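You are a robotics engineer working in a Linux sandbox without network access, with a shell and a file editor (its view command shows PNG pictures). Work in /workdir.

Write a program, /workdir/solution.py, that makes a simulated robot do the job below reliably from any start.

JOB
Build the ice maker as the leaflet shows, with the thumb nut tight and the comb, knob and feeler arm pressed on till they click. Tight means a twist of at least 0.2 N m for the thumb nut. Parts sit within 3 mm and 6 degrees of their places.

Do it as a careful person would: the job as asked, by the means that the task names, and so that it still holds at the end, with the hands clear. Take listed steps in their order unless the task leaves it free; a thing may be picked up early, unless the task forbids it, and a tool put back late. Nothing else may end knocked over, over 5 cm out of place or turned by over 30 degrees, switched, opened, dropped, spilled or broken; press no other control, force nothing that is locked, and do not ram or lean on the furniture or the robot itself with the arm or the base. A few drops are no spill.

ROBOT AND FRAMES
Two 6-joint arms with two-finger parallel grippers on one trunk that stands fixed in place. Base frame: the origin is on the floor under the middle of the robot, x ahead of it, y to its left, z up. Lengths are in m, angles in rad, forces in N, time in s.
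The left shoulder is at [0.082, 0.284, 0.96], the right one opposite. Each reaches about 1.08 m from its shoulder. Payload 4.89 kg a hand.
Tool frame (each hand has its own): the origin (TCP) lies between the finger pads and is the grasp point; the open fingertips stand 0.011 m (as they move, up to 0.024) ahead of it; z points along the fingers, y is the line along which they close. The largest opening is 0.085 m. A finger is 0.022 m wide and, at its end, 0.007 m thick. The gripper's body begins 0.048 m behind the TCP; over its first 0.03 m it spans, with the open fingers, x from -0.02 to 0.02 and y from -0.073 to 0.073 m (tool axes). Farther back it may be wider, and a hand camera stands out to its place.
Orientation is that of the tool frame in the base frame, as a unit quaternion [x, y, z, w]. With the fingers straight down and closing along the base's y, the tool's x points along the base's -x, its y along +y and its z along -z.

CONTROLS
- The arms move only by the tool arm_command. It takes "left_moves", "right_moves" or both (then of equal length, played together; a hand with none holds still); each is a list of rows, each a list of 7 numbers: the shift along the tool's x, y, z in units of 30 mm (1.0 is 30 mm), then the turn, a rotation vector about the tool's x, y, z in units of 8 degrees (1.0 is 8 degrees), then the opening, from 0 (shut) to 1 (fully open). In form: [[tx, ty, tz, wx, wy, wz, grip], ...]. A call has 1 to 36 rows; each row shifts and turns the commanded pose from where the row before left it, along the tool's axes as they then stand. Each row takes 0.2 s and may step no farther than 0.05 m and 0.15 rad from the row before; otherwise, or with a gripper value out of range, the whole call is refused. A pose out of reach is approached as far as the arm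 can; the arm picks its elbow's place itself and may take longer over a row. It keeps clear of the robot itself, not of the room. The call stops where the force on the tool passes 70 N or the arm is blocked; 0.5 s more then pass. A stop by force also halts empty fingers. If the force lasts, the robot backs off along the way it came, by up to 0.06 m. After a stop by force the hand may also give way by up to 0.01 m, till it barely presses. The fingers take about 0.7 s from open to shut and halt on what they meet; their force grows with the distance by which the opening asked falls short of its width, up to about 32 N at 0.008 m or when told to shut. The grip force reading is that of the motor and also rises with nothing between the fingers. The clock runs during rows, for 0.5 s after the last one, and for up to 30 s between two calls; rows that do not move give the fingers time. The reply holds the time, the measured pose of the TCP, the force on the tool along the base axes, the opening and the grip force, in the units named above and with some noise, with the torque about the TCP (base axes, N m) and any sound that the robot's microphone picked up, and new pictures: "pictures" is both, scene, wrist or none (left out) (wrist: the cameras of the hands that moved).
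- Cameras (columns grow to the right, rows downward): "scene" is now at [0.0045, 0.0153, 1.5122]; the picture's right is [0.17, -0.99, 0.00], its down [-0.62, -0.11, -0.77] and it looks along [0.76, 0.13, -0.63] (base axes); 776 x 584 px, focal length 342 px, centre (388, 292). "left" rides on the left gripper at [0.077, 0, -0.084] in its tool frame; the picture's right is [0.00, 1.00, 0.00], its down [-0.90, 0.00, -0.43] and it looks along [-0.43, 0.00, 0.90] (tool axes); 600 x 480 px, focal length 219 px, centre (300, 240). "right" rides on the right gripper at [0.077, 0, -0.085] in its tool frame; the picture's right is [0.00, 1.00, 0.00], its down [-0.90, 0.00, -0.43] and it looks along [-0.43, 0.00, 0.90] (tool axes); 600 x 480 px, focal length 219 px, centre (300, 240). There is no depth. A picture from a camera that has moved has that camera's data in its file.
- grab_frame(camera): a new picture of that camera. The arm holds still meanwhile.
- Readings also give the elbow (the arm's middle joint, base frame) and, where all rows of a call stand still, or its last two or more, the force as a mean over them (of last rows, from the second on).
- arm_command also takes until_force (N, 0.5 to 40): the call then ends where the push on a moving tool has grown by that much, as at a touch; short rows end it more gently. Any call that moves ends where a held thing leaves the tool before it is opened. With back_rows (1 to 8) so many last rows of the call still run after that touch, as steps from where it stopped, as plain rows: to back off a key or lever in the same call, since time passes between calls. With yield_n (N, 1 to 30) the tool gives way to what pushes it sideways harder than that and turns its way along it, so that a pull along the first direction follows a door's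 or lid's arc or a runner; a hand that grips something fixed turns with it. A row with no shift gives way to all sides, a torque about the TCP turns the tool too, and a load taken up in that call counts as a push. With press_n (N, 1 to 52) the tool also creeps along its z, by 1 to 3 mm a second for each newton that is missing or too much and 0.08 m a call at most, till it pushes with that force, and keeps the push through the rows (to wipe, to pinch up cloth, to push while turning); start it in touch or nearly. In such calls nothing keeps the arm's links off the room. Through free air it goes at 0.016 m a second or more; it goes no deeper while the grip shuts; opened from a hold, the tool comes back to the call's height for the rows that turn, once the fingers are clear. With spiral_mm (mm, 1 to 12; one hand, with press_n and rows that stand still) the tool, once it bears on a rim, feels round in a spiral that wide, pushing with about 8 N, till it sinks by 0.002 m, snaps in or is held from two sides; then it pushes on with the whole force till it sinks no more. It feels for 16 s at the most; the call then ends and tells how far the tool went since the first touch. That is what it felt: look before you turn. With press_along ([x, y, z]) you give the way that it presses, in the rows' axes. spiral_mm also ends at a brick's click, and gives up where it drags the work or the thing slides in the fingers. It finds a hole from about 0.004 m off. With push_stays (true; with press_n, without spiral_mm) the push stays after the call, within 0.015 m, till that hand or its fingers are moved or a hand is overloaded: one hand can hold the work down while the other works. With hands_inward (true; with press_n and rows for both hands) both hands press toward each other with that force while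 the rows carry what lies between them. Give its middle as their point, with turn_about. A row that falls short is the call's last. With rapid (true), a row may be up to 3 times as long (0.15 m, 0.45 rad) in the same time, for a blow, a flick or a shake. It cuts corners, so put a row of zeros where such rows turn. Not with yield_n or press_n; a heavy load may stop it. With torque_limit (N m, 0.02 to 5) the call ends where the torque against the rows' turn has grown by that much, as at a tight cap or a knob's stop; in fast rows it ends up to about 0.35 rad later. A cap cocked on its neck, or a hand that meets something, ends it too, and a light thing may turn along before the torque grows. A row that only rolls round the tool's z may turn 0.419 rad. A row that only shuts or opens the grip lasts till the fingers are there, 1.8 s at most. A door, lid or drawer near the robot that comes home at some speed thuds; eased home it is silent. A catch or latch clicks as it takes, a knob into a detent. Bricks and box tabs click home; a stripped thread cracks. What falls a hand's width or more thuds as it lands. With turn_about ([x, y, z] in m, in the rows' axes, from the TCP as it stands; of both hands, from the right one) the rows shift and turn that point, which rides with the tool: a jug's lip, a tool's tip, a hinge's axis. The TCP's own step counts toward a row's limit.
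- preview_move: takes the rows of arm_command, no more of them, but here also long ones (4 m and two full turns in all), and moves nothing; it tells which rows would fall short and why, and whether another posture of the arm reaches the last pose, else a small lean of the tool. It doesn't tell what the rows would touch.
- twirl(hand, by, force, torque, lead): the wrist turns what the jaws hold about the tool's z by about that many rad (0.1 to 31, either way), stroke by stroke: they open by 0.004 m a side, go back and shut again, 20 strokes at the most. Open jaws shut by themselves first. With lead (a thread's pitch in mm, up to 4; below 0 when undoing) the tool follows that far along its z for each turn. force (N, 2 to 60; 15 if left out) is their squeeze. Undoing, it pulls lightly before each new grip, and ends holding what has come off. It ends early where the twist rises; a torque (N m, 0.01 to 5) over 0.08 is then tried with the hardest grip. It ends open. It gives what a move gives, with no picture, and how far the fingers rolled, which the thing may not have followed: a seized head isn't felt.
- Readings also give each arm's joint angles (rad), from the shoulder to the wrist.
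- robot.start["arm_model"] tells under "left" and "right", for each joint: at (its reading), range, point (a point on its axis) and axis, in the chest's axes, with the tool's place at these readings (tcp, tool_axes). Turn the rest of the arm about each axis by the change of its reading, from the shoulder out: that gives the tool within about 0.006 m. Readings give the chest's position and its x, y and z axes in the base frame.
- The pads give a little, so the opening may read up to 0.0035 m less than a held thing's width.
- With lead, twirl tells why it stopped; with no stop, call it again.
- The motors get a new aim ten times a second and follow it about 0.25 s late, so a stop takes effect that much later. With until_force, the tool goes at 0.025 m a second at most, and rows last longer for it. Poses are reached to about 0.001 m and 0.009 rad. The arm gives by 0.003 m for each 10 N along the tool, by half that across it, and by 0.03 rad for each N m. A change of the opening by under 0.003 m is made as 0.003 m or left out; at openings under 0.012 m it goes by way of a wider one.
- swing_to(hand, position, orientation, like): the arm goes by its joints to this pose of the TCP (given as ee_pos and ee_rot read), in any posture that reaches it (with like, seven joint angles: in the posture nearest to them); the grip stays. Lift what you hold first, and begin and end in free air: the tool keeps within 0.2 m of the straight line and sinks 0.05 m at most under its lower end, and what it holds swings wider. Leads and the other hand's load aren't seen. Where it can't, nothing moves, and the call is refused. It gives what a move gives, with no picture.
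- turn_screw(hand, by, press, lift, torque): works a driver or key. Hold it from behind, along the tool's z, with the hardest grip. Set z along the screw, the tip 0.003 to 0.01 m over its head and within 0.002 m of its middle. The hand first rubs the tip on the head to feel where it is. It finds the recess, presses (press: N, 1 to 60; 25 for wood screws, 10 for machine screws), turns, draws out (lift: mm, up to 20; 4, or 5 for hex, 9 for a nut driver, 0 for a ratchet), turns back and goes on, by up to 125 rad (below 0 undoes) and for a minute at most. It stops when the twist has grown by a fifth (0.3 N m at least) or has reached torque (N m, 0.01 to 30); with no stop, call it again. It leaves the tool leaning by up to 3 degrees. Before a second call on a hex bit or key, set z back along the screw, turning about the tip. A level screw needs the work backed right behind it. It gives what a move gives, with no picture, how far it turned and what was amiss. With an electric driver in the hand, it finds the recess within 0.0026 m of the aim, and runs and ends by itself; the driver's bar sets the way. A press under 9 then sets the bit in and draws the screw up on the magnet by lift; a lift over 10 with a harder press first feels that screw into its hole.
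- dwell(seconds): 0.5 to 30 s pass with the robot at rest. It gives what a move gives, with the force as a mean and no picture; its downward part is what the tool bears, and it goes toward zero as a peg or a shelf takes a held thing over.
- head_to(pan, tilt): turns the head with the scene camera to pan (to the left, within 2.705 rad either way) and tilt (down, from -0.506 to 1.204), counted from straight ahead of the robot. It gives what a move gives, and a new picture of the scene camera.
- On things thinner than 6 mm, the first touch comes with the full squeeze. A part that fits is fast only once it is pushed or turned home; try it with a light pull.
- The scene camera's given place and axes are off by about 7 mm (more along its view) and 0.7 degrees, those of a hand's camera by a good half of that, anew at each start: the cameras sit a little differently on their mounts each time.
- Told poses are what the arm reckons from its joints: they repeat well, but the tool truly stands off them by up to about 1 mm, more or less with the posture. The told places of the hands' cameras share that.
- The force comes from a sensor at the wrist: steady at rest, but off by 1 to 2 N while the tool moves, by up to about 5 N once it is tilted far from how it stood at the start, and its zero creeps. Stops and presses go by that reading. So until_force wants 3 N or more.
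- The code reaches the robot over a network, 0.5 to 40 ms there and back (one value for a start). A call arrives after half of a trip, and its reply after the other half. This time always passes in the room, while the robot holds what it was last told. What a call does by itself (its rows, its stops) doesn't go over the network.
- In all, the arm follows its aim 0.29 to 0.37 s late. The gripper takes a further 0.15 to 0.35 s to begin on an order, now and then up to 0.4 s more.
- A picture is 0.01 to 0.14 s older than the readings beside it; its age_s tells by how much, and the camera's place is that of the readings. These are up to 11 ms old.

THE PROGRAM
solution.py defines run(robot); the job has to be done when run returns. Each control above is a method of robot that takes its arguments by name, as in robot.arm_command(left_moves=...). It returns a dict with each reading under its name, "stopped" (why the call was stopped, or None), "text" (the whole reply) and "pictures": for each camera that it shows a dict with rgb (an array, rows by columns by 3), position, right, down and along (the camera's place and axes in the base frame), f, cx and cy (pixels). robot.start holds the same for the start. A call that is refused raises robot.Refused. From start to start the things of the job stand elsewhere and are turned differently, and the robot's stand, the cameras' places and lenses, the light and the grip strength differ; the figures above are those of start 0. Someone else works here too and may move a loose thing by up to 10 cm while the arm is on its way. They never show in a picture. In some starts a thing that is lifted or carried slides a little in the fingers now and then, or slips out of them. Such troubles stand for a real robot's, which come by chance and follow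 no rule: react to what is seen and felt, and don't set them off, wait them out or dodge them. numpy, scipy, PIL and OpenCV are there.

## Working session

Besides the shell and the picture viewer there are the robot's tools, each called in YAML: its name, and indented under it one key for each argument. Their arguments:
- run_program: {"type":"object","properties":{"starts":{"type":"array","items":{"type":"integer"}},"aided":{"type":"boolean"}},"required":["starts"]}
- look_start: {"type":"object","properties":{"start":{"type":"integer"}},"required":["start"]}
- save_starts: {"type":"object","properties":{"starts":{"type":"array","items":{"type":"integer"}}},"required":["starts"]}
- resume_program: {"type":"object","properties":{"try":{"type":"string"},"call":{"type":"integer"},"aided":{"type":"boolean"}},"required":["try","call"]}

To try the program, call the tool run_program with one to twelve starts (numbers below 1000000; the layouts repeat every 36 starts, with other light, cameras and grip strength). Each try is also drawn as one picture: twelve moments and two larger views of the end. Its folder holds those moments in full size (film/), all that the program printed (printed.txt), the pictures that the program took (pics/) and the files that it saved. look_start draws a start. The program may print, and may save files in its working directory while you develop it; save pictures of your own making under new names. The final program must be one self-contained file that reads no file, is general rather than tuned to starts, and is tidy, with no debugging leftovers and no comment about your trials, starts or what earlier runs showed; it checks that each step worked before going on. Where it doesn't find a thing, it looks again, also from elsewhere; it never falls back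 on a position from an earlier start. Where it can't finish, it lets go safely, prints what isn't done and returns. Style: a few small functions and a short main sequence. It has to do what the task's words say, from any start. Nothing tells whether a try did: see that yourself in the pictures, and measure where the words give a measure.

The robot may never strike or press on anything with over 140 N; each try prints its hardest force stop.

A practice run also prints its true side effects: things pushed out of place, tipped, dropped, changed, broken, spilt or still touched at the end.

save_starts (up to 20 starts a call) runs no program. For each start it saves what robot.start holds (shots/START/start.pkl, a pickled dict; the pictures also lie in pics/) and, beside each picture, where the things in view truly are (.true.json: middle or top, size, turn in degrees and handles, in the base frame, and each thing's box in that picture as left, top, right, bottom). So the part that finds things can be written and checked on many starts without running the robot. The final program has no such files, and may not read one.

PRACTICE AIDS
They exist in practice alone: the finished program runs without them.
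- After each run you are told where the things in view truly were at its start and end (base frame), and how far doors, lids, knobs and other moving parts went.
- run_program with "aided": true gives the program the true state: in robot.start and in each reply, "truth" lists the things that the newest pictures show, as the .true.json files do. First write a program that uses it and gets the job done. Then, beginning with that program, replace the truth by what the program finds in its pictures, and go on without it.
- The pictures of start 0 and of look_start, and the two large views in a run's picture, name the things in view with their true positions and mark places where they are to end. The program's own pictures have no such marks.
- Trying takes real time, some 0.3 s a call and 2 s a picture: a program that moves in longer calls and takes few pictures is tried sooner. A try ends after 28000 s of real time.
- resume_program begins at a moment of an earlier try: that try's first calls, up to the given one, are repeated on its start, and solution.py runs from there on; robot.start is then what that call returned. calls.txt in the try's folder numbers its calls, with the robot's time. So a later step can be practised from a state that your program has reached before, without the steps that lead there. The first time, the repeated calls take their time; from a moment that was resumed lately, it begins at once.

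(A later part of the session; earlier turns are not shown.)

View /workdir/v/a.jpg

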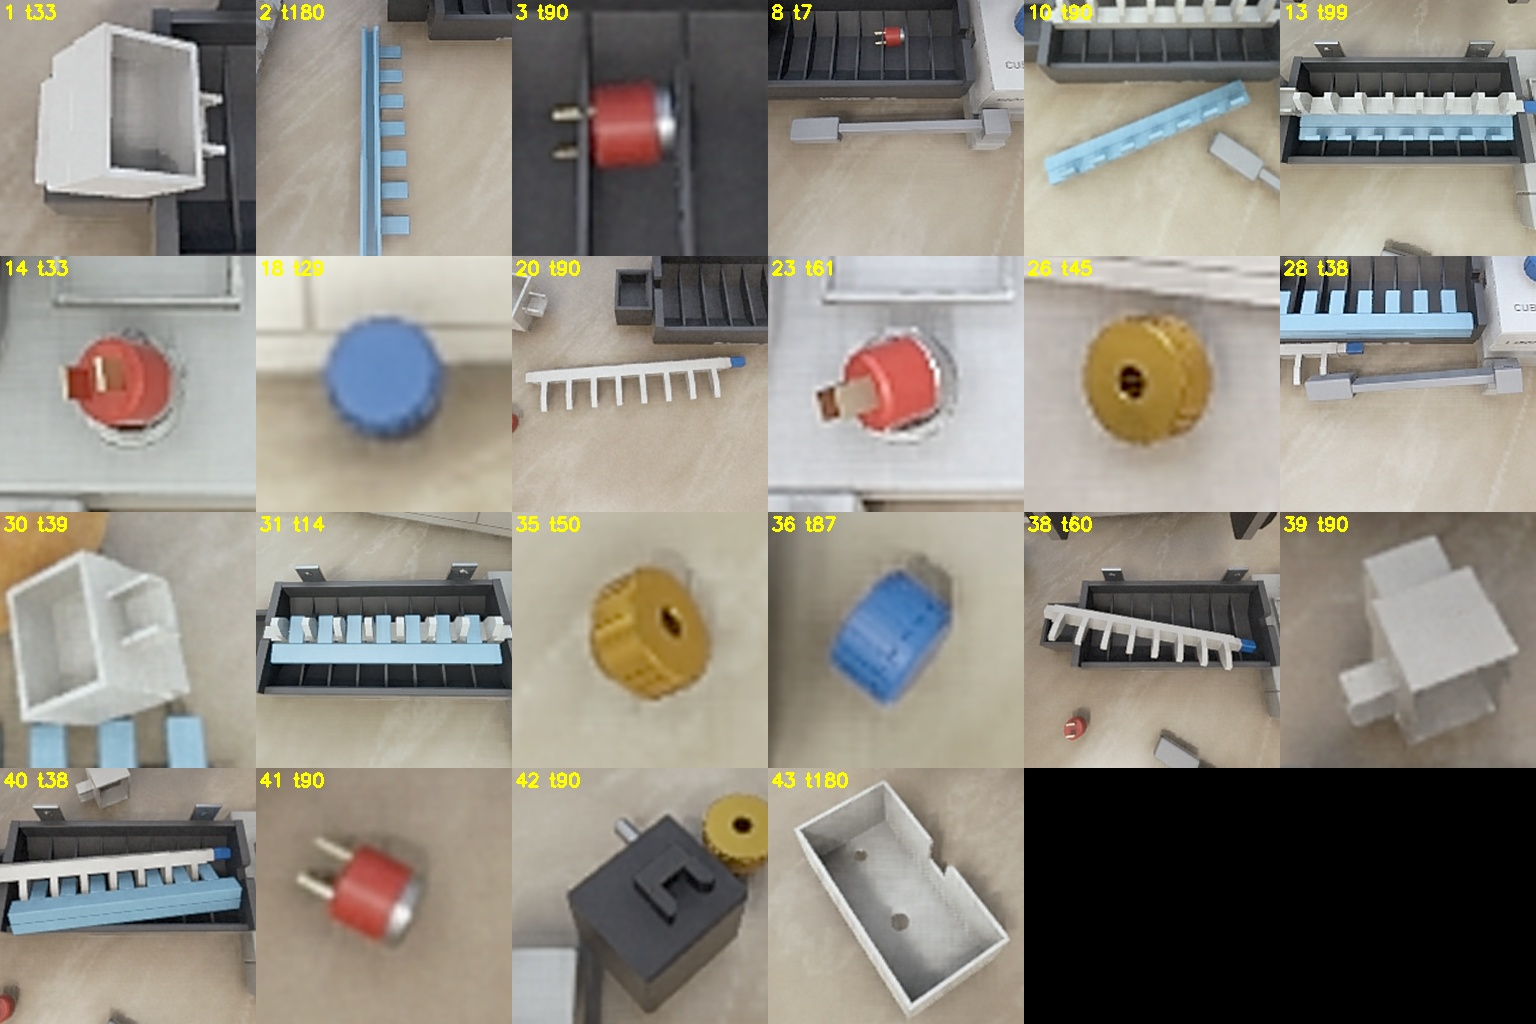

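```bash
cd /workdir; ls; wc -l src/*; cat mk.sh; cat src/a_geometry.py src/b_parts.py
```

```text
__pycache__
arm.py
ba.py
data
dbg.py
dev.py
dims.pkl
dry.py
ed.py
empty.py
fitdims.py
fitgrip.py
grip.pkl
layouts.pkl
layouts.txt
lg
lib.py
log.txt
mk.sh
mkx.py
mv.py
pics
rect.py
refit.py
runs
sheet.py
shots
sol.py
solution.py
src
src_old
st.py
stands.py
start0
t1.py
t2.py
tri.py
v
vis.py
x1.py
x2.py
  159 src/a_geometry.py
  117 src/b_parts.py
  168 src/c_vision.py
  114 src/d_search.py
  142 src/e_arm.py
  165 src/f_plan.py
  239 src/g_bench.py
   16 src/h_main.py
   54 src/hooks.py
 1174 total
#!/bin/bash
cd /workdir; cat src/[a-h]_*.py > sol.py
if [ "$1" = final ]; then cp sol.py solution.py; elif [ -n "$1" ]; then cat sol.py src/hooks.py $2 > solution.py; fi
"""Builds the ice maker of the leaflet, part by part.

Every part is found by laying a model of its edges on the hand cameras' pictures. It is then
gripped from above, measured again in the fingers, lowered into its place and checked.
Lengths are in mm and angles in degrees; a pose is a 4 x 4 matrix.
"""
from dataclasses import dataclass
from functools import cache, cached_property
from itertools import product

import cv2
import numpy as np
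from numpy.linalg import inv, norm
from scipy.spatial import ConvexHull
from scipy.spatial.transform import Rotation

COUNTER = 885.0


class Mishap(Exception):
    """A step did not work out."""


class Moved(Mishap):
    """A thing was found again in another place."""


# ---------------------------------------------------------------- poses and solids

def pose(shift=(0, 0, 0), turn=(0, 0, 0)):
    T = np.eye(4)
    T[:3, :3] = Rotation.from_rotvec(turn, degrees=True).as_matrix()
    T[:3, 3] = shift
    return T


def flat(x=0, y=0, z=0, yaw=0):
    return pose((x, y, z), (0, 0, yaw))


def turn_of(T):
    return Rotation.from_matrix(T[:3, :3]).as_rotvec(degrees=True)


def yaw_of(T):
    return np.degrees(np.arctan2(T[1, 0], T[0, 0]))


def tilt_of(T):
    return np.degrees(np.arccos(np.clip(T[2, 2], -1, 1)))


def carry(T, points):
    return np.asarray(points) @ T[:3, :3].T + T[:3, 3]


def unit(v):
    return v / (norm(v, axis=-1, keepdims=True) + 1e-12)


def oblong(x0, x1, y0, y1, z):
    return np.array([(x0, y0, z), (x1, y0, z), (x1, y1, z), (x0, y1, z)], float)


def circle(x, y, r, z, corners=32):
    a = np.arange(corners) * 2 * np.pi / corners
    return np.c_[x + r * np.cos(a), y + r * np.sin(a), np.full(corners, z)]


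def box(x0, x1, y0, y1, z0, z1):
    return oblong(x0, x1, y0, y1, z0), oblong(x0, x1, y0, y1, z1)


def disc(x, y, r, z0, z1):
    return circle(x, y, r, z0), circle(x, y, r, z1)


def slab(x0, x1, outline):
    return tuple(np.array([(x, y, z) for y, z in outline], float) for x in (x0, x1))


class Shape:
    """Convex prisms and level marks on them, with points strung along their edges."""

    def __init__(self, solids, marks=(), blank=None, gap=2.0):
        planes, edges, self.first = [], [], []
        for low, high in solids:
            low2, high2 = np.roll(low, -1, 0), np.roll(high, -1, 0)
            cap = unit(np.cross(low[1] - low[0], low[2] - low[1]))
            normals = np.vstack([unit(np.cross(low2 - low, high - low)), cap, cap])
            on = np.vstack([low, low[0], high[0]])
            normals *= np.sign(((on - (low + high).mean(0) / 2) * normals).sum(1))[:, None]
            self.first.append(len(planes))
            planes += list(np.c_[normals, (normals * on).sum(1)])
            side = normals[:-2]
            for a, b, other in ((low, low2, normals[-2]), (high, high2, normals[-1]),
                                (low, high, np.roll(side, 1, 0))):
                edges.append(np.stack([a, b, side, other + 0 * side], 1))
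        for mark in marks:
            up = 0 * mark + (0, 0, 1)
            edges.append(np.stack([mark, np.roll(mark, -1, 0), up, up], 1))
        self.planes, edges = np.array(planes), np.vstack(edges)
        self.corners = np.vstack([np.vstack(solid) for solid in solids])
        self.middle = (self.corners.min(0) + self.corners.max(0)) / 2

        counts = np.maximum(1, norm(edges[:, 1] - edges[:, 0], axis=1) / gap).round().astype(int)
        a, b, n1, n2 = np.repeat(edges, counts, 0).transpose(1, 0, 2)
        points = a + (b - a) * np.concatenate([(np.arange(n) + 0.5) / n for n in counts])[:, None]
        bend = (n1 * n2).sum(1)
        beyond = [self.holds(points + 0.4 * way) for way in (n1 + n2, n1 - n2, n2 - n1)]
        keep = (beyond[0] == beyond[1]) & (beyond[0] == beyond[2]) | (bend > 0.85)
        if blank:
            keep &= ~Shape([blank], gap=99).holds(points)
        self.points, self.along = points[keep], unit(b - a)[keep]
        self.faces = n1[keep], n2[keep]
        self.rounded = ((bend > 0.85) & (bend < 0.9999))[keep]

    def holds(self, points, margin=0.0):
        over = points @ self.planes[:, :3].T - self.planes[:, 3]
        return (np.maximum.reduceat(over, self.first, 1) < margin).any(1)

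    def hides(self, points, eye):
        rate = (eye - points) @ self.planes[:, :3].T + 1e-12
        cut = (self.planes[:, 3] - 0.15 - points @ self.planes[:, :3].T) / rate
        enter = np.maximum.reduceat(np.where(rate < 0, cut, 0), self.first, 1)
        leave = np.minimum.reduceat(np.where(rate > 0, cut, 1), self.first, 1)
        return (enter < leave).any(1)

    def seen_from(self, eye):
        one, two = (((eye - self.points) * face).sum(1) > 0 for face in self.faces)
        k = np.flatnonzero(np.where(self.rounded, one != two, one | two))
        return k[~self.hides(self.points[k], eye)]


def clash(one, T1, two, T2, margin):
    """Whether two shapes at these poses come nearer to each other than the margin."""
    for a, b, T in ((one, two, inv(T1) @ T2), (two, one, inv(T2) @ T1)):
        points = carry(T, b.points)
        near = ((points > a.corners.min(0) - margin) & (points < a.corners.max(0) + margin)).all(1)
        if near.any() and a.holds(points[near], margin).any():
            return True
    return False


def tip_length(width):
    """How far the fingertips stand ahead of the TCP; they swing forward as they close."""
    return np.sqrt(57 ** 2 - (width / 2 - 6.3) ** 2) - 33.2


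@cache
def hand_shape(width):
    h, tip = width / 2, tip_length(width)
    solids = [box(-21, 21, -45, 45, -80, -47), box(-38, 38, -45, 45, -200, -78)]
    for s in (1, -1):
        solids += [box(-11.2, 11.2, s * h, s * (h + 6.7), tip - 38, tip),
                   box(-8.5, 8.5, s * (h + 6.7), s * (h + 13.5), tip - 38, tip - 5.5),
                   slab(-19, 19, [(s * (h - 1), tip - 37), (s * (h + 15), tip - 36),
                                  (s * (h + 33), tip - 46), (s * 70, -78), (s * 4, -78)])]
    return Shape(solids, gap=3)


# ---------------------------------------------------------------- the kit

@dataclass(eq=False)
class Part:
    name: str
    shape: Shape
    tints: list                 # (colour, points that show it)
    grips: tuple                # fingertips' x, y, z, the yaw of their closing line, the width held
    place: tuple = (0, 0, 0)    # of its origin, in the mold's frame
    entry: float = 0.0          # how far above its place it is clear of what it goes into
    proud: float = 0.0          # how far above its place it stops before it is pressed or screwed
    play: float = 12.0          # how much wider than the part the fingers open
    period: int = 360           # the turn after which it looks the same; 0 if it is round
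    plain: float = 0.45         # the least merit at which it counts as seen


def row(xs, y, z):
    return np.array([(x, y, z) for x in xs], float)


def mold_shape():
    solids = [box(-79, 79, -38, -33.7, 0, 35.5), box(-79, 79, 33, 38, 0, 45.7),
              box(-117.5, -86.5, -19.4, 19.4, 0, 35.7), box(85.3, 146.6, -55.7, 55.7, 0, 25),
              box(85.2, 106.6, -77.7, -55.8, 0, 25), box(93, 99, -70, -64, 25, 36.7),
              box(98.8, 139.2, -18.3, 26.3, 25, 30.7), disc(116, -36, 11.2, 25, 30.7),
              disc(116, 38, 4.8, 25, 63.5), disc(116, 38, 2.4, 63.5, 82.7)]
    for s in (1, -1):
        solids += [box(s * 79, s * 85, -38, 38, 0, 33.7), box(s * 46.4, s * 63.6, 38, 40.6, 29.7, 65.2)]
        solids += [slab(x, x + 6, [(s * 38, 33.7), (s * 38, 45.7), (s * 6.3, 45.7), (s * 4.4, 43.8),
                                   (s * 4.4, 33.7)]) for x in (-85, 79)]
    marks = [oblong(-114.9, -89.1, -16.8, 16.8, 35.7), oblong(100.6, 137.4, -16.5, 24.5, 30.7),
             circle(116, -36, 8.3, 30.7)]
    return Shape(solids, marks, blank=box(-80, 80, -35, 34, -1, 31))


def rake_shape():
    blade = [(-6, 8.9), (6, 8.9), (6, 19.6), (2.1, 30.8), (-2.1, 30.8), (-6, 19.6)]
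    return Shape([box(-78.4, 78.4, -6, 6, 0, 8.9), box(-85, -78.4, -4, 4, 0, 7.8),
                  box(78.4, 85, -4, 4, 0, 7.8), box(85, 98, -3.4, 3.4, 0, 6.7)]
                 + [slab(x - 2.1, x + 2.1, blade) for x in 19.7 * np.arange(-3.5, 4)])


def cup_shape():
    return Shape([box(-15, 15, -19, 19, 17, 45.9), box(-10.9, 10.9, -14.7, 14.7, 0, 17),
                  box(15, 29.1, -8, 8, 28.8, 30.8), box(15, 29.1, -8, -6, 30.8, 38.7),
                  box(15, 29.1, 6, 8, 30.8, 38.7)], [oblong(-12.8, 12.8, -16.8, 16.8, 45.9)])


def comb_shape():
    return Shape([box(-74.8, 74.8, -5.9, 5.9, 8, 16.8), box(-74.8, 74.8, -5.9, -2.8, 0, 8),
                  box(-74.8, 74.8, 2.8, 5.9, 0, 8)]
                 + [box(x - 4.9, x + 4.9, 5.9, 23.8, 14.5, 16.8) for x in 19.7 * np.arange(-3, 4)])


def thermostat_shape():
    tabs = [box(x - 0.8, x + 0.8, -3.3, 3.3, 15.3, 23.3) for x in (-4, 4)]
    return Shape([disc(0, 0, 7.7, 0, 15.3), *tabs], [circle(0, 0, 7.7, 2.5)], gap=1.3)


def module_shape():
    return Shape([box(-17.8, 17.8, -19.7, 19.7, 0, 35.8), disc(0, -12, 4.1, 35.8, 40.2),
                  disc(0, -12, 3, 40.2, 50.4), box(-26.8, -17.8, -12.4, 4.4, 17.4, 23.5),
                  box(-26.8, -17.8, -12.4, -8.5, 8.3, 17.4), box(-26.8, -17.8, 0.5, 4.4, 8.3, 17.4)],
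                 [oblong(-15.1, 15.1, 3.7, 12.1, 35.8)])


def cover_shape():
    return Shape([box(-27, 27, -52, 52, 0, 40.3)],
                 [circle(0, 37.9, 3.3, 40.3), circle(3, -8.1, 4.6, 40.3)])


def nut_shape():
    return Shape([disc(0, 0, 12.3, 6.2, 16.8), disc(0, 0, 4.9, 0, 6.2)], [circle(0, 0, 3.1, 16.8)])


def knob_shape():
    return Shape([disc(0, 0, 11.1, 0, 13.6), (circle(0, 0, 11.1, 13.6), circle(0, 0, 10, 14.9))])


def feeler_shape():
    return Shape([box(-7.9, 7.9, -7.9, 7.9, 0, 17.3), box(-105.5, -7.9, -2.8, 2.8, 0.5, 12.1),
                  box(-139.2, -105.5, -7.6, 7.6, 0, 11.7)])


def round_grips(z, width):
    return tuple((0, 0, z, yaw, width) for yaw in range(0, 180, 15))


MOLD = Part("mold", mold_shape(),
            [("dark", row(range(-70, 71, 28), 18, 25)), ("pale", row((112, 126), -48, 25))],
            ((28, 0, 14, 90, 76), (0, 0, 14, 90, 76), (28, -2, 22, 90, 80)))
RAKE = Part("ejector rake", rake_shape(),
            [("pale", row(range(-60, 61, 20), 0, 8)), ("blue", row((90, 94), 0, 5))],
            tuple((x, 0, 3, 90, 12) for x in (0, 39.4, -39.4)), (0, 0, 34.5), entry=12, plain=0.3)
CUP = Part("fill cup", cup_shape(), [("pale", oblong(-14, 14, -18, 18, 44))],
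           ((0, 0, 23, 90, 38),), (-102, 0, 20.5), entry=16)
COMB = Part("stripper comb", comb_shape(), [("blue", row(range(-60, 61, 20), 0, 15))],
            ((0, 18.3, 12, 0, 49.5), (0, 9, 3, 90, 29.7), (39.4, 9, 3, 90, 29.7), (-39.4, 9, 3, 90, 29.7)),
            (0, -36, 28.5), entry=8, proud=1.5, play=3)
THERMOSTAT = Part("thermostat", thermostat_shape(), [("red", circle(0, 0, 5, 11, 6))],
                  round_grips(7, 15.7), (116, -36, 26.5), entry=5, period=180, plain=0.35)
MODULE = Part("drive module", module_shape(),
              [("dark", oblong(-12, 12, -14, -2, 35)), ("pale", row((-13, 13), 8, 35.8))],
              ((0, 0, 25.5, 0, 36), (2, 0, 12, 90, 39.6)), (119, 4, 26.5), entry=9)
COVER = Part("head cover", cover_shape(),
             [("pale", oblong(-18, 18, -22, 22, 40)), ("dark", np.array([(0, 37.8, 40), (3, -8.1, 40)]))],
             ((0, 0, 23, 0, 54), (0, 25, 23, 0, 54), (0, -25, 23, 0, 54)), (116, 0, 26.5), entry=57, play=8)
NUT = Part("thumb nut", nut_shape(), [("gold", circle(0, 0, 8, 15, 6))],
           round_grips(4, 24.7), (116, 38, 66.5), entry=17, proud=6.5, period=0, plain=0.35)
KNOB = Part("size knob", knob_shape(), [("blue", circle(0, 0, 7, 12, 6))],
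            round_grips(3.5, 22), (119, -8, 66.5), entry=11, proud=2, period=0)
FEELER = Part("feeler arm", feeler_shape(), [("pale", row((0, -115, -130), 0, 11))],
              ((-29, 0, 2.5, 90, 5.6), (-70, 0, 2.5, 90, 5.6)), (96, -67, 26), entry=11, proud=2, play=11)
STEPS = (RAKE, CUP, COMB, THERMOSTAT, MODULE, COVER, NUT, KNOB, FEELER)
CLICKING = (COMB, KNOB, FEELER)
```

```bash
cd /workdir; cat src/c_vision.py src/d_search.py
```

```text
# ---------------------------------------------------------------- seeing

MOUNT = pose((76.85, -0.14, -84.6), (0, -25.5, 0)) @ flat(yaw=90)
HAND_OUTLINE = np.array([       # stretches of the open hand's outline, in the tool frame
    (-10.97, 42.74, -24.19, -10.98, 42.77, 5.0), (-5.0, 42.71, 11.16, 6.0, 42.59, 10.91),
    (10.95, 43.18, 7.66, 10.96, 47.61, 7.84), (11.04, 49.05, 5.99, 11.03, 49.09, 0.02),
    (8.17, 58.11, -30.84, 7.42, 63.29, -32.25), (12.1, 73.6, -42.62, 12.39, 71.57, -56.28),
    (-11.93, 60.46, -53.34, -11.98, 61.91, -42.4), (17.7, 39.07, -55.8, 17.63, 32.29, -63.76),
    (10.43, 6.5, -48.55, 10.63, 12.0, -48.5)]).reshape(-1, 2, 3)
LYING = (30, 30, 0.2, 0.1, 0.1, 30)     # how far a thing on the counter may be off a guess
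CELL = 2.0


def sample(image, uv):
    uv = uv.astype(np.float32)
    return cv2.remap(image, uv[..., 0], uv[..., 1], cv2.INTER_CUBIC, borderMode=cv2.BORDER_REPLICATE)


def grain(rgb):
    """Edge direction at each pixel as cosine and sine of its double; near 0 where no edge is."""
    log = cv2.GaussianBlur(np.log(np.maximum(rgb, 0) + 25), (0, 0), 0.7)
    gx, gy = cv2.Sobel(log, -1, 1, 0, scale=1 / 8), cv2.Sobel(log, -1, 0, 1, scale=1 / 8)
    xx, yy, xy = ((a * b).mean(2) for a, b in ((gx, gx), (gy, gy), (gx, gy)))
    return np.dstack([xx - yy, 2 * xy]) / (xx + yy + 0.02 ** 2)[..., None]


def doubled(n):
    return np.stack([n[..., 0] ** 2 - n[..., 1] ** 2, 2 * n[..., 0] * n[..., 1]], -1)


class View:
    """One picture of a hand camera, with the pose that the hand had."""

    def __init__(self, picture, tcp, mount, width):
        self.rgb = picture["rgb"].astype(np.float32)
        self.f, self.centre = picture["f"], np.array([picture["cx"], picture["cy"]]) - 0.5
        told = np.stack([picture["right"], picture["down"], picture["along"]], 1)
        self.tool = pose(tcp, turn_of(told @ MOUNT[:3, :3].T))
        self.camera = self.tool @ mount
        self.hand = hand_shape(round(width)), self.tool

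    def pixel(self, points):
        local = carry(inv(self.camera), points)
        return self.centre + self.f * local[..., :2] / np.maximum(local[..., 2:], 10)

    def shows(self, points, others):
        """Which of these points are in the picture and hidden by none of the other things."""
        seen = (abs(self.pixel(points) - self.centre) < self.centre - 3).all(1)
        for shape, T in others:
            seen &= ~shape.hides(carry(inv(T), points), (inv(T) @ self.camera)[:3, 3])
        return seen

    def across(self, points, along):
        """Pixels of these edge points and the edges' normals there."""
        uv = self.pixel(points)
        return uv, unit(self.pixel(points + 0.1 * along) - uv) @ [[0, -1], [1, 0]]

    def edges_of(self, shape, T, others):
        k = shape.seen_from((inv(T) @ self.camera)[:3, 3])
        points, along = carry(T, shape.points[k]), shape.along[k] @ T[:3, :3].T
        end_on = abs((unit(points - self.camera[:3, 3]) * along).sum(1)) > 0.96
        keep = self.shows(points, [self.hand, *others]) & ~end_on
        return points[keep], along[keep]

    def nearest_edge(self, uv, n, reach):
        """Distance along n to the likeliest edge within reach (pixels), and its contrast."""
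        s = np.arange(-2 * reach - 2, 2 * reach + 2.5) / 2
        line, side = uv[:, None] + s[:, None] * n[:, None], n[:, None] @ [[0, 1], [-1, 0]]
        profile = sum(sample(self.rgb, line + d * side) for d in (-1, 0, 1)) / 3
        slope = norm(profile[:, 2:] - profile[:, :-2], axis=2) / np.sqrt(3)
        a, b, c, s = slope[:, :-2], slope[:, 1:-1], slope[:, 2:], s[2:-2]
        merit = np.where((b > a) & (b >= c), np.sqrt(b) * np.exp(-(s / reach) ** 2), 0)
        best = np.arange(len(uv)), merit.argmax(1)
        a, b, c = a[best], b[best], c[best]
        return s[best[1]] + np.clip((a - c) / (a - 2 * b + c - 1e-6), -1, 1) / 4, b * (merit[best] > 0)

    def pull(self, points, along, about, reach):
        """Normal equations for the shift and turn that bring edge points onto the picture's edges."""
        uv, n = self.across(points, along)
        off, contrast = self.nearest_edge(uv, n, reach)
        weight = contrast ** 2 / (contrast ** 2 + 64) / (1 + (4 * off / reach) ** 2)
        depth = carry(inv(self.camera), points)[:, 2:]
        push = np.c_[self.f * n, -(n * (uv - self.centre)).sum(1)] / depth @ self.camera[:3, :3].T
        axes = about[:3, :3]
        J = np.c_[push @ axes, np.radians(np.cross(points - about[:3, 3], push)) @ axes]
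        return J.T * weight @ J, J.T @ (weight * off)

    @cached_property
    def grain(self):
        return grain(self.rgb)

    @cached_property
    def clear(self):
        """1 at the pixels that the hand does not cover."""
        uv = np.dstack(np.meshgrid(*(np.arange(1.5, n, 4) for n in self.rgb.shape[1::-1])))
        far = carry(self.camera, 300 * np.dstack([(uv - self.centre) / self.f, 1 + 0 * uv[..., 0]]))
        clear = self.shows(far.reshape(-1, 3), [self.hand]).reshape(uv.shape[:2])
        return cv2.resize(cv2.erode(clear.astype(np.float32), None), None, fx=4, fy=4)


def calibrate(picture):
    """The camera's true pose on the hand, from the outline of the open fingers."""
    view = View(picture, (0, 0, 0), MOUNT, 85)
    view.camera = MOUNT
    start, end = HAND_OUTLINE[:, None, 0], HAND_OUTLINE[:, None, 1]
    points = (start + (end - start) * np.linspace(0.04, 0.96, 14)[:, None]).reshape(-1, 3)
    along = np.repeat(unit(end - start)[:, 0], 14, 0)
    points, along = np.vstack([points, points * (1, -1, 1)]), np.vstack([along, along * (-1, 1, -1)])
    log = cv2.GaussianBlur(np.log(view.rgb.mean(2) + 20), (0, 0), 2)
    slope = np.dstack([cv2.Sobel(log, -1, 1, 0), cv2.Sobel(log, -1, 0, 1)])
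    slope /= norm(slope, axis=2, keepdims=True) + 0.4
    shifts = np.mgrid[-9:10, -9:10, -20:21:2].reshape(3, -1).T @ MOUNT[:3, :3].T
    merit = (sample(slope, view.pixel(points - shifts[:, None])) * view.across(points, along)[1]).sum((1, 2))
    about, stiff = pose(MOUNT[:3, 3]), np.diag(1 / np.square((10, 10, 10, 0.6, 0.6, 0.6)))
    move = np.r_[-shifts[merit.argmax()], 0, 0, 0]
    for reach in (5, 4, 3, 3, 2, 2, 1.5, 1.5):
        moved = carry(about @ pose(move[:3], move[3:]) @ inv(about), points)
        uv, n = view.across(moved, along)
        bright, dark = sample(view.rgb, np.stack([uv + reach * n, uv - reach * n])).mean(2)
        keep = (bright > dark + 15) & view.shows(moved, [])
        H, b = view.pull(moved[keep], along[keep], about, reach)
        move += np.linalg.solve(H + stiff, b - stiff @ move)
    return about @ inv(pose(move[:3], move[3:])) @ inv(about) @ MOUNT


def fit(shape, T, views, spread=LYING, others=(), reaches=(3, 2, 2, 1.5, 1.5), about=None):
    """Moves a shape from pose T, as far as spread allows, till its edges lie on the pictures'."""
    about = pose(carry(T, shape.middle)) if about is None else about
    stiff, move, start = np.diag(1 / np.square(spread)), np.zeros(6), inv(about) @ T
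    for i, reach in enumerate(reaches):
        if i % 3 == 0:
            edges = [(view, *view.edges_of(shape, T, others)) for view in views]
            edges = [(v, carry(inv(T), p), d @ T[:3, :3]) for v, p, d in edges if len(p)]
        H, b = stiff, -stiff @ move
        for view, points, along in edges:
            more = view.pull(carry(T, points), along @ T[:3, :3].T, about @ pose(move[:3]), reach)
            H, b = H + more[0], b + more[1]
        move = move + np.linalg.solve(H, b)
        T = about @ pose(move[:3], move[3:]) @ start
    return T


def likeness(shape, T, views, others=(), moves=np.eye(4)[None]):
    """How well the pictures show the shape's edges, from 0 up to 1, after each of these moves."""
    total, count = np.zeros(len(moves)), 5
    for view in views:
        points, along = view.edges_of(shape, T, others)
        if len(points):
            uv, n = view.across(points @ moves[:, :3, :3].transpose(0, 2, 1) + moves[:, None, :3, 3], along)
            total, count = total + (sample(view.grain, uv) * doubled(n)).sum((1, 2)), count + len(points)
    return total.squeeze() / count


def grid_of_moves(x=(0,), y=(0,), z=(0,), tip=(0,), yaw=(0,)):
    return np.array([pose(move[:3], (0, *move[3:])) for move in product(x, y, z, tip, yaw)])


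NUDGES = grid_of_moves(x=range(-5, 6), y=range(-5, 6))


def refine(shape, T, views, others=(), moves=NUDGES, spread=LYING, about=None, doubts=0):
    """Tries all these moves, so as not to take one edge for another, and fits the best."""
    about = pose(carry(T, shape.middle)) if about is None else about
    moves = about @ moves @ inv(about)
    move = moves[(likeness(shape, T, views, others, moves) - doubts).argmax()]
    return fit(shape, move @ T, views, spread, others, about=about)


def coloured(rgb, colour):
    r, g, b = np.moveaxis(np.log(np.maximum(rgb, 0) + 10), -1, 0)
    light = rgb.max(-1)
    return {"blue": b - r > 0.33, "red": r - g > 0.42, "gold": (g - b > 0.42) & (r - g < 0.42),
            "dark": light < 115,
            "pale": (light > 90) & (abs(r - g) < 0.2) & (abs(g - b) < 0.27)}[colour]


def tint_match(part, T, views, others=()):
    """The share of the part's points that show their colour, for the colour that fits worst."""
    shares = []
    for colour, points in part.tints:
        points, hits = carry(T, points), []
        for view in views:
            rgb = sample(view.rgb, view.pixel(points)[None])[0]
            outside = points + 8 * unit(view.camera[:3, 3] - points)
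            hits += list(coloured(rgb, colour)[view.shows(outside, [view.hand, (part.shape, T), *others])])
        shares.append(np.mean(hits) if hits else 0.8)
    return min(shares)


class Chart:
    """The pictures laid onto level planes over a patch of the counter, as seen from above."""

    def __init__(self, views, low, high):
        self.views, self.low, self.layers = views, np.array(low, float), {}
        self.grid = np.dstack(np.meshgrid(*(np.arange(a, b, CELL / 2) for a, b in zip(low, high))))

    def layer(self, z):
        """Edge directions and colours at this height, each as a mean over the views."""
        if z not in self.layers:
            points = np.dstack([self.grid, np.full(self.grid.shape[:2], COUNTER + z)])
            total = weights = 0
            for view in self.views:
                uv = view.pixel(points).astype(np.float32)
                rgb = sample(view.rgb, uv)
                steep = (unit(view.camera[:3, 3] - points[::2, ::2])[..., 2:] ** 4).astype(np.float32)
                weight = cv2.remap(view.clear, uv[::2, ::2], None, cv2.INTER_LINEAR)[..., None] * steep
                edges = cv2.GaussianBlur(grain(rgb), (0, 0), 1.2)
                total, weights = total + weight * np.dstack([edges, rgb])[::2, ::2], weights + weight
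            self.layers[z] = total / (weights + 0.01)
        return self.layers[z]

    def guesses(self, part, rest, count=6):
        """The likeliest poses of a part that lies on the counter the way up that rest has."""
        shape, pad = part.shape, 90
        centred = pose(-carry(rest, shape.middle) * (1, 1, 0)) @ rest
        k = shape.seen_from(carry(inv(centred), (0, 0, 5000)))
        points, along = carry(centred, shape.points[k]), shape.along[k] @ centred[:3, :3].T
        k = np.flatnonzero((abs(along[:, 2]) < 0.5) & (points[:, 2] > 3))
        k = np.random.default_rng(0).permutation(k)[:70]
        points, along = points[k], along[k]
        step = min(15, 190 / norm(points[:, :2], axis=1).max())
        period = part.period if tilt_of(rest) < 1 else 360

        @cache
        def votes(z, what):
            layer = self.layer(z)
            if isinstance(what, str):
                return np.pad(coloured(layer[..., 2:], what).astype(np.float32), pad)
            return np.pad(layer[..., :2] @ -np.float32([np.cos(what), np.sin(what)]), pad)

        found = []
        for yaw in np.arange(0, period + 0.1, step):
            S = flat(yaw=yaw)
            angles = np.round(np.arctan2(*doubled(carry(S, along)).T[::-1]) * 2) / 2
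            terms = [(p, a, 1 / len(points)) for p, a in zip(carry(S, points), angles)]
            terms += [(p, colour, 0.3 / len(spots) / len(part.tints))
                      for colour, spots in part.tints for p in carry(S @ centred, spots)]
            score = np.zeros(self.grid[::2, ::2].shape[:2], np.float32)
            for (x, y, z), what, weight in terms:
                i, j = pad + round(y / CELL), pad + round(x / CELL)
                part_votes = votes(4 * round(z / 4), what)[i:i + score.shape[0], j:j + score.shape[1]]
                cv2.scaleAdd(part_votes, weight, score, score)
            for _ in range(3):
                i, j = np.unravel_index(score.argmax(), score.shape)
                found.append((score[i, j], flat(*self.low + CELL * np.array((j, i)), COUNTER, yaw) @ centred))
                score[max(0, i - 6):i + 7, max(0, j - 6):j + 7] = -1
        poses = []
        for _, T in sorted(found, key=lambda f: -f[0]):
            if all(gap_between(part, T, other) > 14 for other in poses):
                poses.append(T)
            if len(poses) == count:
                break
        return poses


def gap_between(part, T1, T2):
    """How far the part's corners move, at most, from one pose to the other."""
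    corners = part.shape.corners if part.period == 360 else row((0,), 0, 0) + [(0, 0, 0), (0, 0, 15)]
    return norm(carry(T1, corners) - carry(T2, corners), axis=1).max()


def nearest_views(views, T, count=3):
    good = [v for v in views if v.shows(T[None, :3, 3], [v.hand])[0]]
    return sorted(good, key=lambda v: norm(v.camera[:3, 3] - T[:3, 3]))[:count]


def merit_of(part, T, views, others=()):
    return likeness(part.shape, T, views, others) * (0.2 + 0.8 * tint_match(part, T, views, others))


def detect(part, chart, around, rests=(np.eye(4),)):
    """The part's likeliest pose, with its merit; around(part, T) gives the other things."""
    found = [(0, None)]
    for rest in rests:
        for T in chart.guesses(part, rest):
            views, others = nearest_views(chart.views, T @ pose(part.shape.middle)), around(part, T)
            if views and (part is MOLD or not any(clash(part.shape, T, *other, -3) for other in others)):
                T = refine(part.shape, fit(part.shape, T, views, others=others), views, others)
                found.append((merit_of(part, T, views, others), T))
    return max(found, key=lambda finding: finding[0])
```

```bash
cd /workdir; cat src/e_arm.py src/f_plan.py
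```

```text
# ---------------------------------------------------------------- the arms

DOWN = pose(turn=(0, 180, 0))
HIGH = COUNTER + 100        # whatever travels passes above this


def leaned(T, lean):
    """The pose turned about its own origin by a rotation vector in the base's axes."""
    return pose(T[:3, 3], lean) @ pose(turn=turn_of(T))


def raised(T, by):
    return pose((0, 0, by)) @ T


def backed(T, by):
    return T @ pose((0, 0, -by))


class Arm:
    def __init__(self, robot, side):
        self.robot, self.side = robot, side
        self.sign = 1 if side == "left" else -1
        self.shoulder = np.array([60, 420 * self.sign, 960])
        self.mount = calibrate(robot.start["pictures"][side])
        self.opening, self.clicked = 85.0, False
        self.load, self.held = None, np.eye(4)      # the part in the fingers and its pose in them
        self.note(robot.start)

    def note(self, reply):
        turn = Rotation.from_quat(reply[self.side + "_ee_rot"]).as_rotvec(degrees=True)
        self.tool = pose(1000 * np.array(reply[self.side + "_ee_pos"]), turn)
        self.width = 1000 * reply[self.side + "_width"]
        self.force = np.array(reply[self.side + "_ft_force"])
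        self.clicked |= any(sound in str(reply.get("heard")) for sound in ("snap", "click"))
        return reply

    def posture(self, T):
        """Spare reach at this tool pose, and the heading of the plane in which the arm bends."""
        wrist = T[:3, 3] - 242 * T[:3, 2] - self.shoulder
        heading = np.arctan2(wrist[1], wrist[0]) + self.sign * np.arcsin(134 / norm(wrist[:2]))
        ahead = np.array([np.cos(heading), np.sin(heading), 0])
        end = wrist - 100 * unit(np.cross(T[:3, 2], np.cross((0, 0, 1), ahead)))
        return 817 - np.hypot(end @ ahead, end[2]), np.degrees(heading)

    def angles(self, T):
        """The tool's lean about the base's x and y, and its yaw as the wrist has to wind it."""
        lean = unit(np.cross((0, 0, -1), T[:3, 2])) * tilt_of(T @ DOWN)
        heading = self.posture(T)[1]
        yaw = yaw_of(leaned(T, -lean) @ DOWN)
        return np.r_[lean[:2], heading + (yaw - heading + 180) % 360 - 180]

    def reaches(self, T, spare=6):
        left, heading = self.posture(T)
        return left > spare and abs(self.angles(T)[2] - heading) < 160

    def stretched(self, T):
        """The pose, leaned outward as far as is needed to reach it."""
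        outward = unit(np.cross(T[:3, 3] - self.shoulder, (0, 0, 1)))
        for _ in range(20):
            if self.posture(T)[0] > 8:
                break
            T = leaned(T, 2 * outward)
        return T

    def lifted(self, T):
        """The pose drawn back till the hand and its load pass over all that is on the counter."""
        ends = np.vstack([(0, 0, 24), *(carry(self.held, self.load.shape.corners) if self.load else ())])
        for _ in range(2):
            T = self.stretched(backed(T, max(0, HIGH - carry(T, ends)[:, 2].min())))
        return T

    def way_up(self):
        top = self.lifted(self.tool)
        return backed(self.tool, min(25, top[2, 3] - self.tool[2, 3])), top

    def command(self, rows, **options):
        rows = [[*map(float, r), self.opening / 85] for r in rows]
        for i in range(0, len(rows), 36):
            reply = self.note(self.robot.arm_command(**{self.side + "_moves": rows[i:i + 36]}, **options))
            if reply["stopped"]:
                break
        if self.load and (self.width < 3 or "left the tool" in str(reply["stopped"])):
            part, self.load, self.held = self.load, None, np.eye(4)
            raise Mishap(f"the {part.name} has slipped out of the fingers")
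        return reply

    def move(self, *way, step=40.0, **options):
        """Goes in straight lines through these poses; tells whether it was stopped."""
        rows, T = [], self.tool
        for goal in way:
            ends = [np.r_[P[:3, 3], self.angles(P)] for P in (T, goal)]
            change = ends[1] - ends[0]
            count = int(max(norm(change[:3]) / step, norm(change[3:]) / 7)) + 1
            for x in np.linspace(*ends, count + 1)[1:]:
                after = pose(x[:3], (*x[3:5], 0)) @ flat(yaw=x[5]) @ DOWN
                rows.append(np.r_[(inv(T) @ after)[:3, 3] / 30, turn_of(inv(T) @ after) / 8])
                T = after
        return self.command(rows, **options)["stopped"]

    def go(self, *way, **options):
        """Moves through what should be free air."""
        for way in (way, way[-1:]):
            stopped = self.move(*way, **options)
            if stopped:
                break
            if norm(self.tool[:3, 3] - way[-1][:3, 3]) < 8:
                return
        raise Mishap(f"the {self.side} arm did not get through ({stopped})")

    def settle(self, goal):
        """Corrects till the joints, which stick a little, have the tool or its load at the goal."""
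        held = self.held
        self.go(goal @ inv(held), step=15)
        for _ in range(6):
            miss = inv(goal) @ self.tool @ held
            if norm(miss[:2, 3]) < 0.45 and abs(miss[2, 3]) < 1.2 and abs(turn_of(miss)).max() < 0.45:
                break
            self.go(self.tool @ held @ pose(-0.7 * miss[:3, 3], -0.7 * turn_of(miss)) @ inv(held))

    def lower(self, goal, clear):
        """Lets the tool or its load down till it bears."""
        self.settle(raised(goal, clear))
        self.move(raised(goal, -3) @ inv(self.held), step=1.5, until_force=6)

    def height_over(self, goal):
        return (self.tool @ self.held - goal)[2, 3]

    def let_go(self, play):
        self.load, self.held = None, np.eye(4)
        self.set_opening(self.width + play)
        self.go(*self.way_up(), step=15)

    def set_opening(self, width):
        self.opening = min(85.0, width)
        self.command(np.zeros((1, 6)))

    def look(self):
        picture = self.command(np.zeros((1, 6)), pictures="wrist")["pictures"][self.side]
        return View(picture, self.tool[:3, 3], self.mount, self.width)


# ---------------------------------------------------------------- choosing grips and places

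LEANS = (0, 10, -10, 20, -20, 30, -30)


@dataclass
class Hold:
    """One way for one arm to hold a part."""
    arm: Arm
    tool: np.ndarray    # in the part's frame
    width: float
    opening: float
    cost: float


def twins(part, T):
    """The poses in which the part looks the same as at T."""
    return [T @ flat(yaw=yaw) for yaw in range(0, 360, part.period or 30)]


def nearest_twin(part, T, like):
    yaw = yaw_of(inv(T) @ like)
    return T @ flat(yaw=part.period * round(yaw / part.period) if part.period else yaw)


def holds_of(part, arms, leans=(0,), grips=None):
    for arm, (rank, (x, y, z, yaw, width)), flip, lean in product(
            arms, enumerate(grips or part.grips), (0, 180), leans):
        tips = flat(x, y, z + 9 * abs(np.sin(np.radians(lean))), yaw + flip + 90)
        tool = backed(tips @ DOWN @ pose(turn=(0, lean, 0)), tip_length(width))
        cost = 8 * abs(lean) + 150 * (part.period == 360 and rank > 0)
        yield Hold(arm, tool, width, min(85, width + part.play), cost)


def hold_in(arm):
    return Hold(arm, inv(arm.held), arm.width, min(85, arm.width + arm.load.play), 0)


def in_reach(hold, T, rise=25):
    return all(hold.arm.reaches(backed(T @ hold.tool, by)) for by in (0, rise))


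def strain(hold, T):
    """Grows as the hand turns its camera away from the robot and as the arm reaches out."""
    tool = T @ hold.tool
    return abs(hold.arm.angles(tool)[2]) + max(0, 60 - hold.arm.posture(tool)[0])


def has_room(hold, T, things, margin=2.4):
    hand = hand_shape(round(hold.opening))
    return not any(clash(hand, T @ hold.tool, shape, S, margin) for shape, S in things)


def between(T1, T2, count=5):
    move = inv(T1) @ T2
    return [T1 @ pose(s * move[:3, 3], s * turn_of(move)) for s in np.linspace(0, 1, count)]


class Layout:
    """Where the things are, and what follows from that for the arms."""

    def __init__(self, arms):
        self.arms = arms
        self.where = {}     # poses of the mold and of the loose parts
        self.built = {}     # poses of the parts that are in, in the mold's frame
        self.area = None    # outline of the patch of counter on which the kit was laid out
        self.back = np.inf  # the x beyond which tall things may stand

    def around(self, part=None, T=None):
        """The other things, given this pose of one of them; what is built goes with the mold."""
        poses = self.where | ({} if T is None else {part: T})
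        poses |= {other: poses[MOLD] @ seat for other, seat in self.built.items()}
        poses |= {arm.load: arm.tool @ arm.held for arm in self.arms if arm.load}
        return [(other.shape, S) for other, S in poses.items() if other is not part]

    def mark_area(self):
        corners = np.vstack([carry(T, shape.corners) for shape, T in self.around()])
        self.area = ConvexHull(corners[:, :2])
        self.back = carry(self.where[MOLD], MOLD.shape.middle)[0] + 110

    def on_area(self, part, T):
        sides = self.area.equations
        return (carry(T, part.shape.corners)[:, :2] @ sides[:, :2].T + sides[:, 2]).max() < 6

    def can_take(self, hold, part, T):
        """Whether the hand gets there, with its camera clear of what stands behind the kit."""
        return (in_reach(hold, T) and (T @ hold.tool @ MOUNT)[0, 3] < self.back
                and has_room(hold, T, self.around(part)))

    def takes(self, part, leans=(0,)):
        T = self.where[part]
        holds = [hold for hold in holds_of(part, self.arms, leans) if in_reach(hold, T)]
        holds.sort(key=lambda hold: hold.cost + strain(hold, T))
        return [hold for hold in holds if self.can_take(hold, part, T)]

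    def puts(self, part, holds, M, margin=0.2):
        """The holds with which the part goes into a mold at M, each with the seat that suits it best."""
        maker, found = [(MOLD.shape, np.eye(4)), *((p.shape, T) for p, T in self.built.items())], []
        for hold in holds:
            seats = [seat for seat in twins(part, pose(part.place))
                     if in_reach(hold, M @ seat, part.entry + 6)]
            seat = min(seats, key=lambda seat: strain(hold, M @ seat), default=None)
            if seats and has_room(hold, seat, maker, margin):
                found.append((hold, seat))
        return found

    def direct_way(self, part):
        def cost(way):
            return way[0].cost + strain(way[0], self.where[part]) + strain(way[0], self.where[MOLD] @ way[1])
        return min(self.puts(part, self.takes(part), self.where[MOLD]), key=cost, default=None)

    def hemmed_in(self, part, T, M):
        """Whether the part would be struck as the mold goes to M, or be out of grasp beside it."""
        finished = [(MOLD.shape, M)] + [(other.shape, M @ pose(other.place)) for other in STEPS]
        path = between(self.where[MOLD], M)[1:] if M is not self.where[MOLD] else ()
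        return (any(clash(MOLD.shape, P, part.shape, T, 10) for P in path)
                or not any(has_room(hold, T, finished, 5) for hold in holds_of(part, self.arms[:1])))

    def free_spots(self, part, T, M):
        """Upright poses of the part with room all round, the nearest to T first."""
        centred = pose(-part.shape.middle * (1, 1, 0))
        grid = np.mgrid[500:1000:20, -660:660:20].reshape(2, -1).T
        for xy in grid[np.argsort(norm(grid - carry(T, part.shape.middle)[:2], axis=1))]:
            for turn in sorted(range(-180, 180, 30), key=abs):
                S = flat(*xy, COUNTER, yaw_of(T) + turn) @ centred
                if (self.on_area(part, S) and not any(clash(part.shape, S, *thing, 20) for thing in self.around(part))
                        and not self.hemmed_in(part, S, M)):
                    yield S

    def relay(self, part, M):
        """A hold and a spot to set the part down at, from where it can be put into a mold at M."""
        takes = self.takes(part, LEANS)
        puts = [hold for hold, _ in self.puts(part, holds_of(part, self.arms), M)]
        for S in self.free_spots(part, self.where[part], M) if takes and puts else ():
            if any(in_reach(hold, S, 50) and self.can_take(hold, part, S) for hold in puts):
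                for hold in takes:
                    if self.can_take(hold, part, S):
                        return hold, S
        raise Mishap(f"there is no way to bring the {part.name} to hand")

    def arms_for(self, part, M):
        over = M @ flat(*part.place) @ flat(*part.grips[0][:2], part.grips[0][2] + part.entry + 30) @ DOWN
        return [arm for arm in self.arms if arm.posture(over)[0] > 12]

    def in_the_way(self, M):
        return [part for part, T in self.where.items() if part is not MOLD and self.hemmed_in(part, T, M)]

    def mold_spot(self):
        """The handiest pose of the mold in which an upright hand reaches all its empty places."""
        M, todo = self.where[MOLD], [part for part in STEPS if part not in self.built]
        if all(self.arms_for(part, M) for part in todo):
            return M
        takers = {part: {hold.arm for hold in self.takes(part)} for part in todo if part in self.where}
        spots = []
        for x, y in product(range(-160, 1, 10), range(-100, 101, 10)):
            S = pose((x, y, 0)) @ M
            arms = {part: set(self.arms_for(part, S)) for part in todo}
            if all(arms.values()) and self.on_area(MOLD, pose((20, 0, 0)) @ S):
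                spots.append((np.hypot(x, y) + 15 * sum(not arms[p] & takers[p] for p in takers), S))
        if not spots:
            raise Mishap("there is no room to draw the mold nearer")
        spots.sort(key=lambda spot: spot[0])
        return min(spots[:60], key=lambda spot: spot[0] + 25 * len(self.in_the_way(spot[1])))[1]
```

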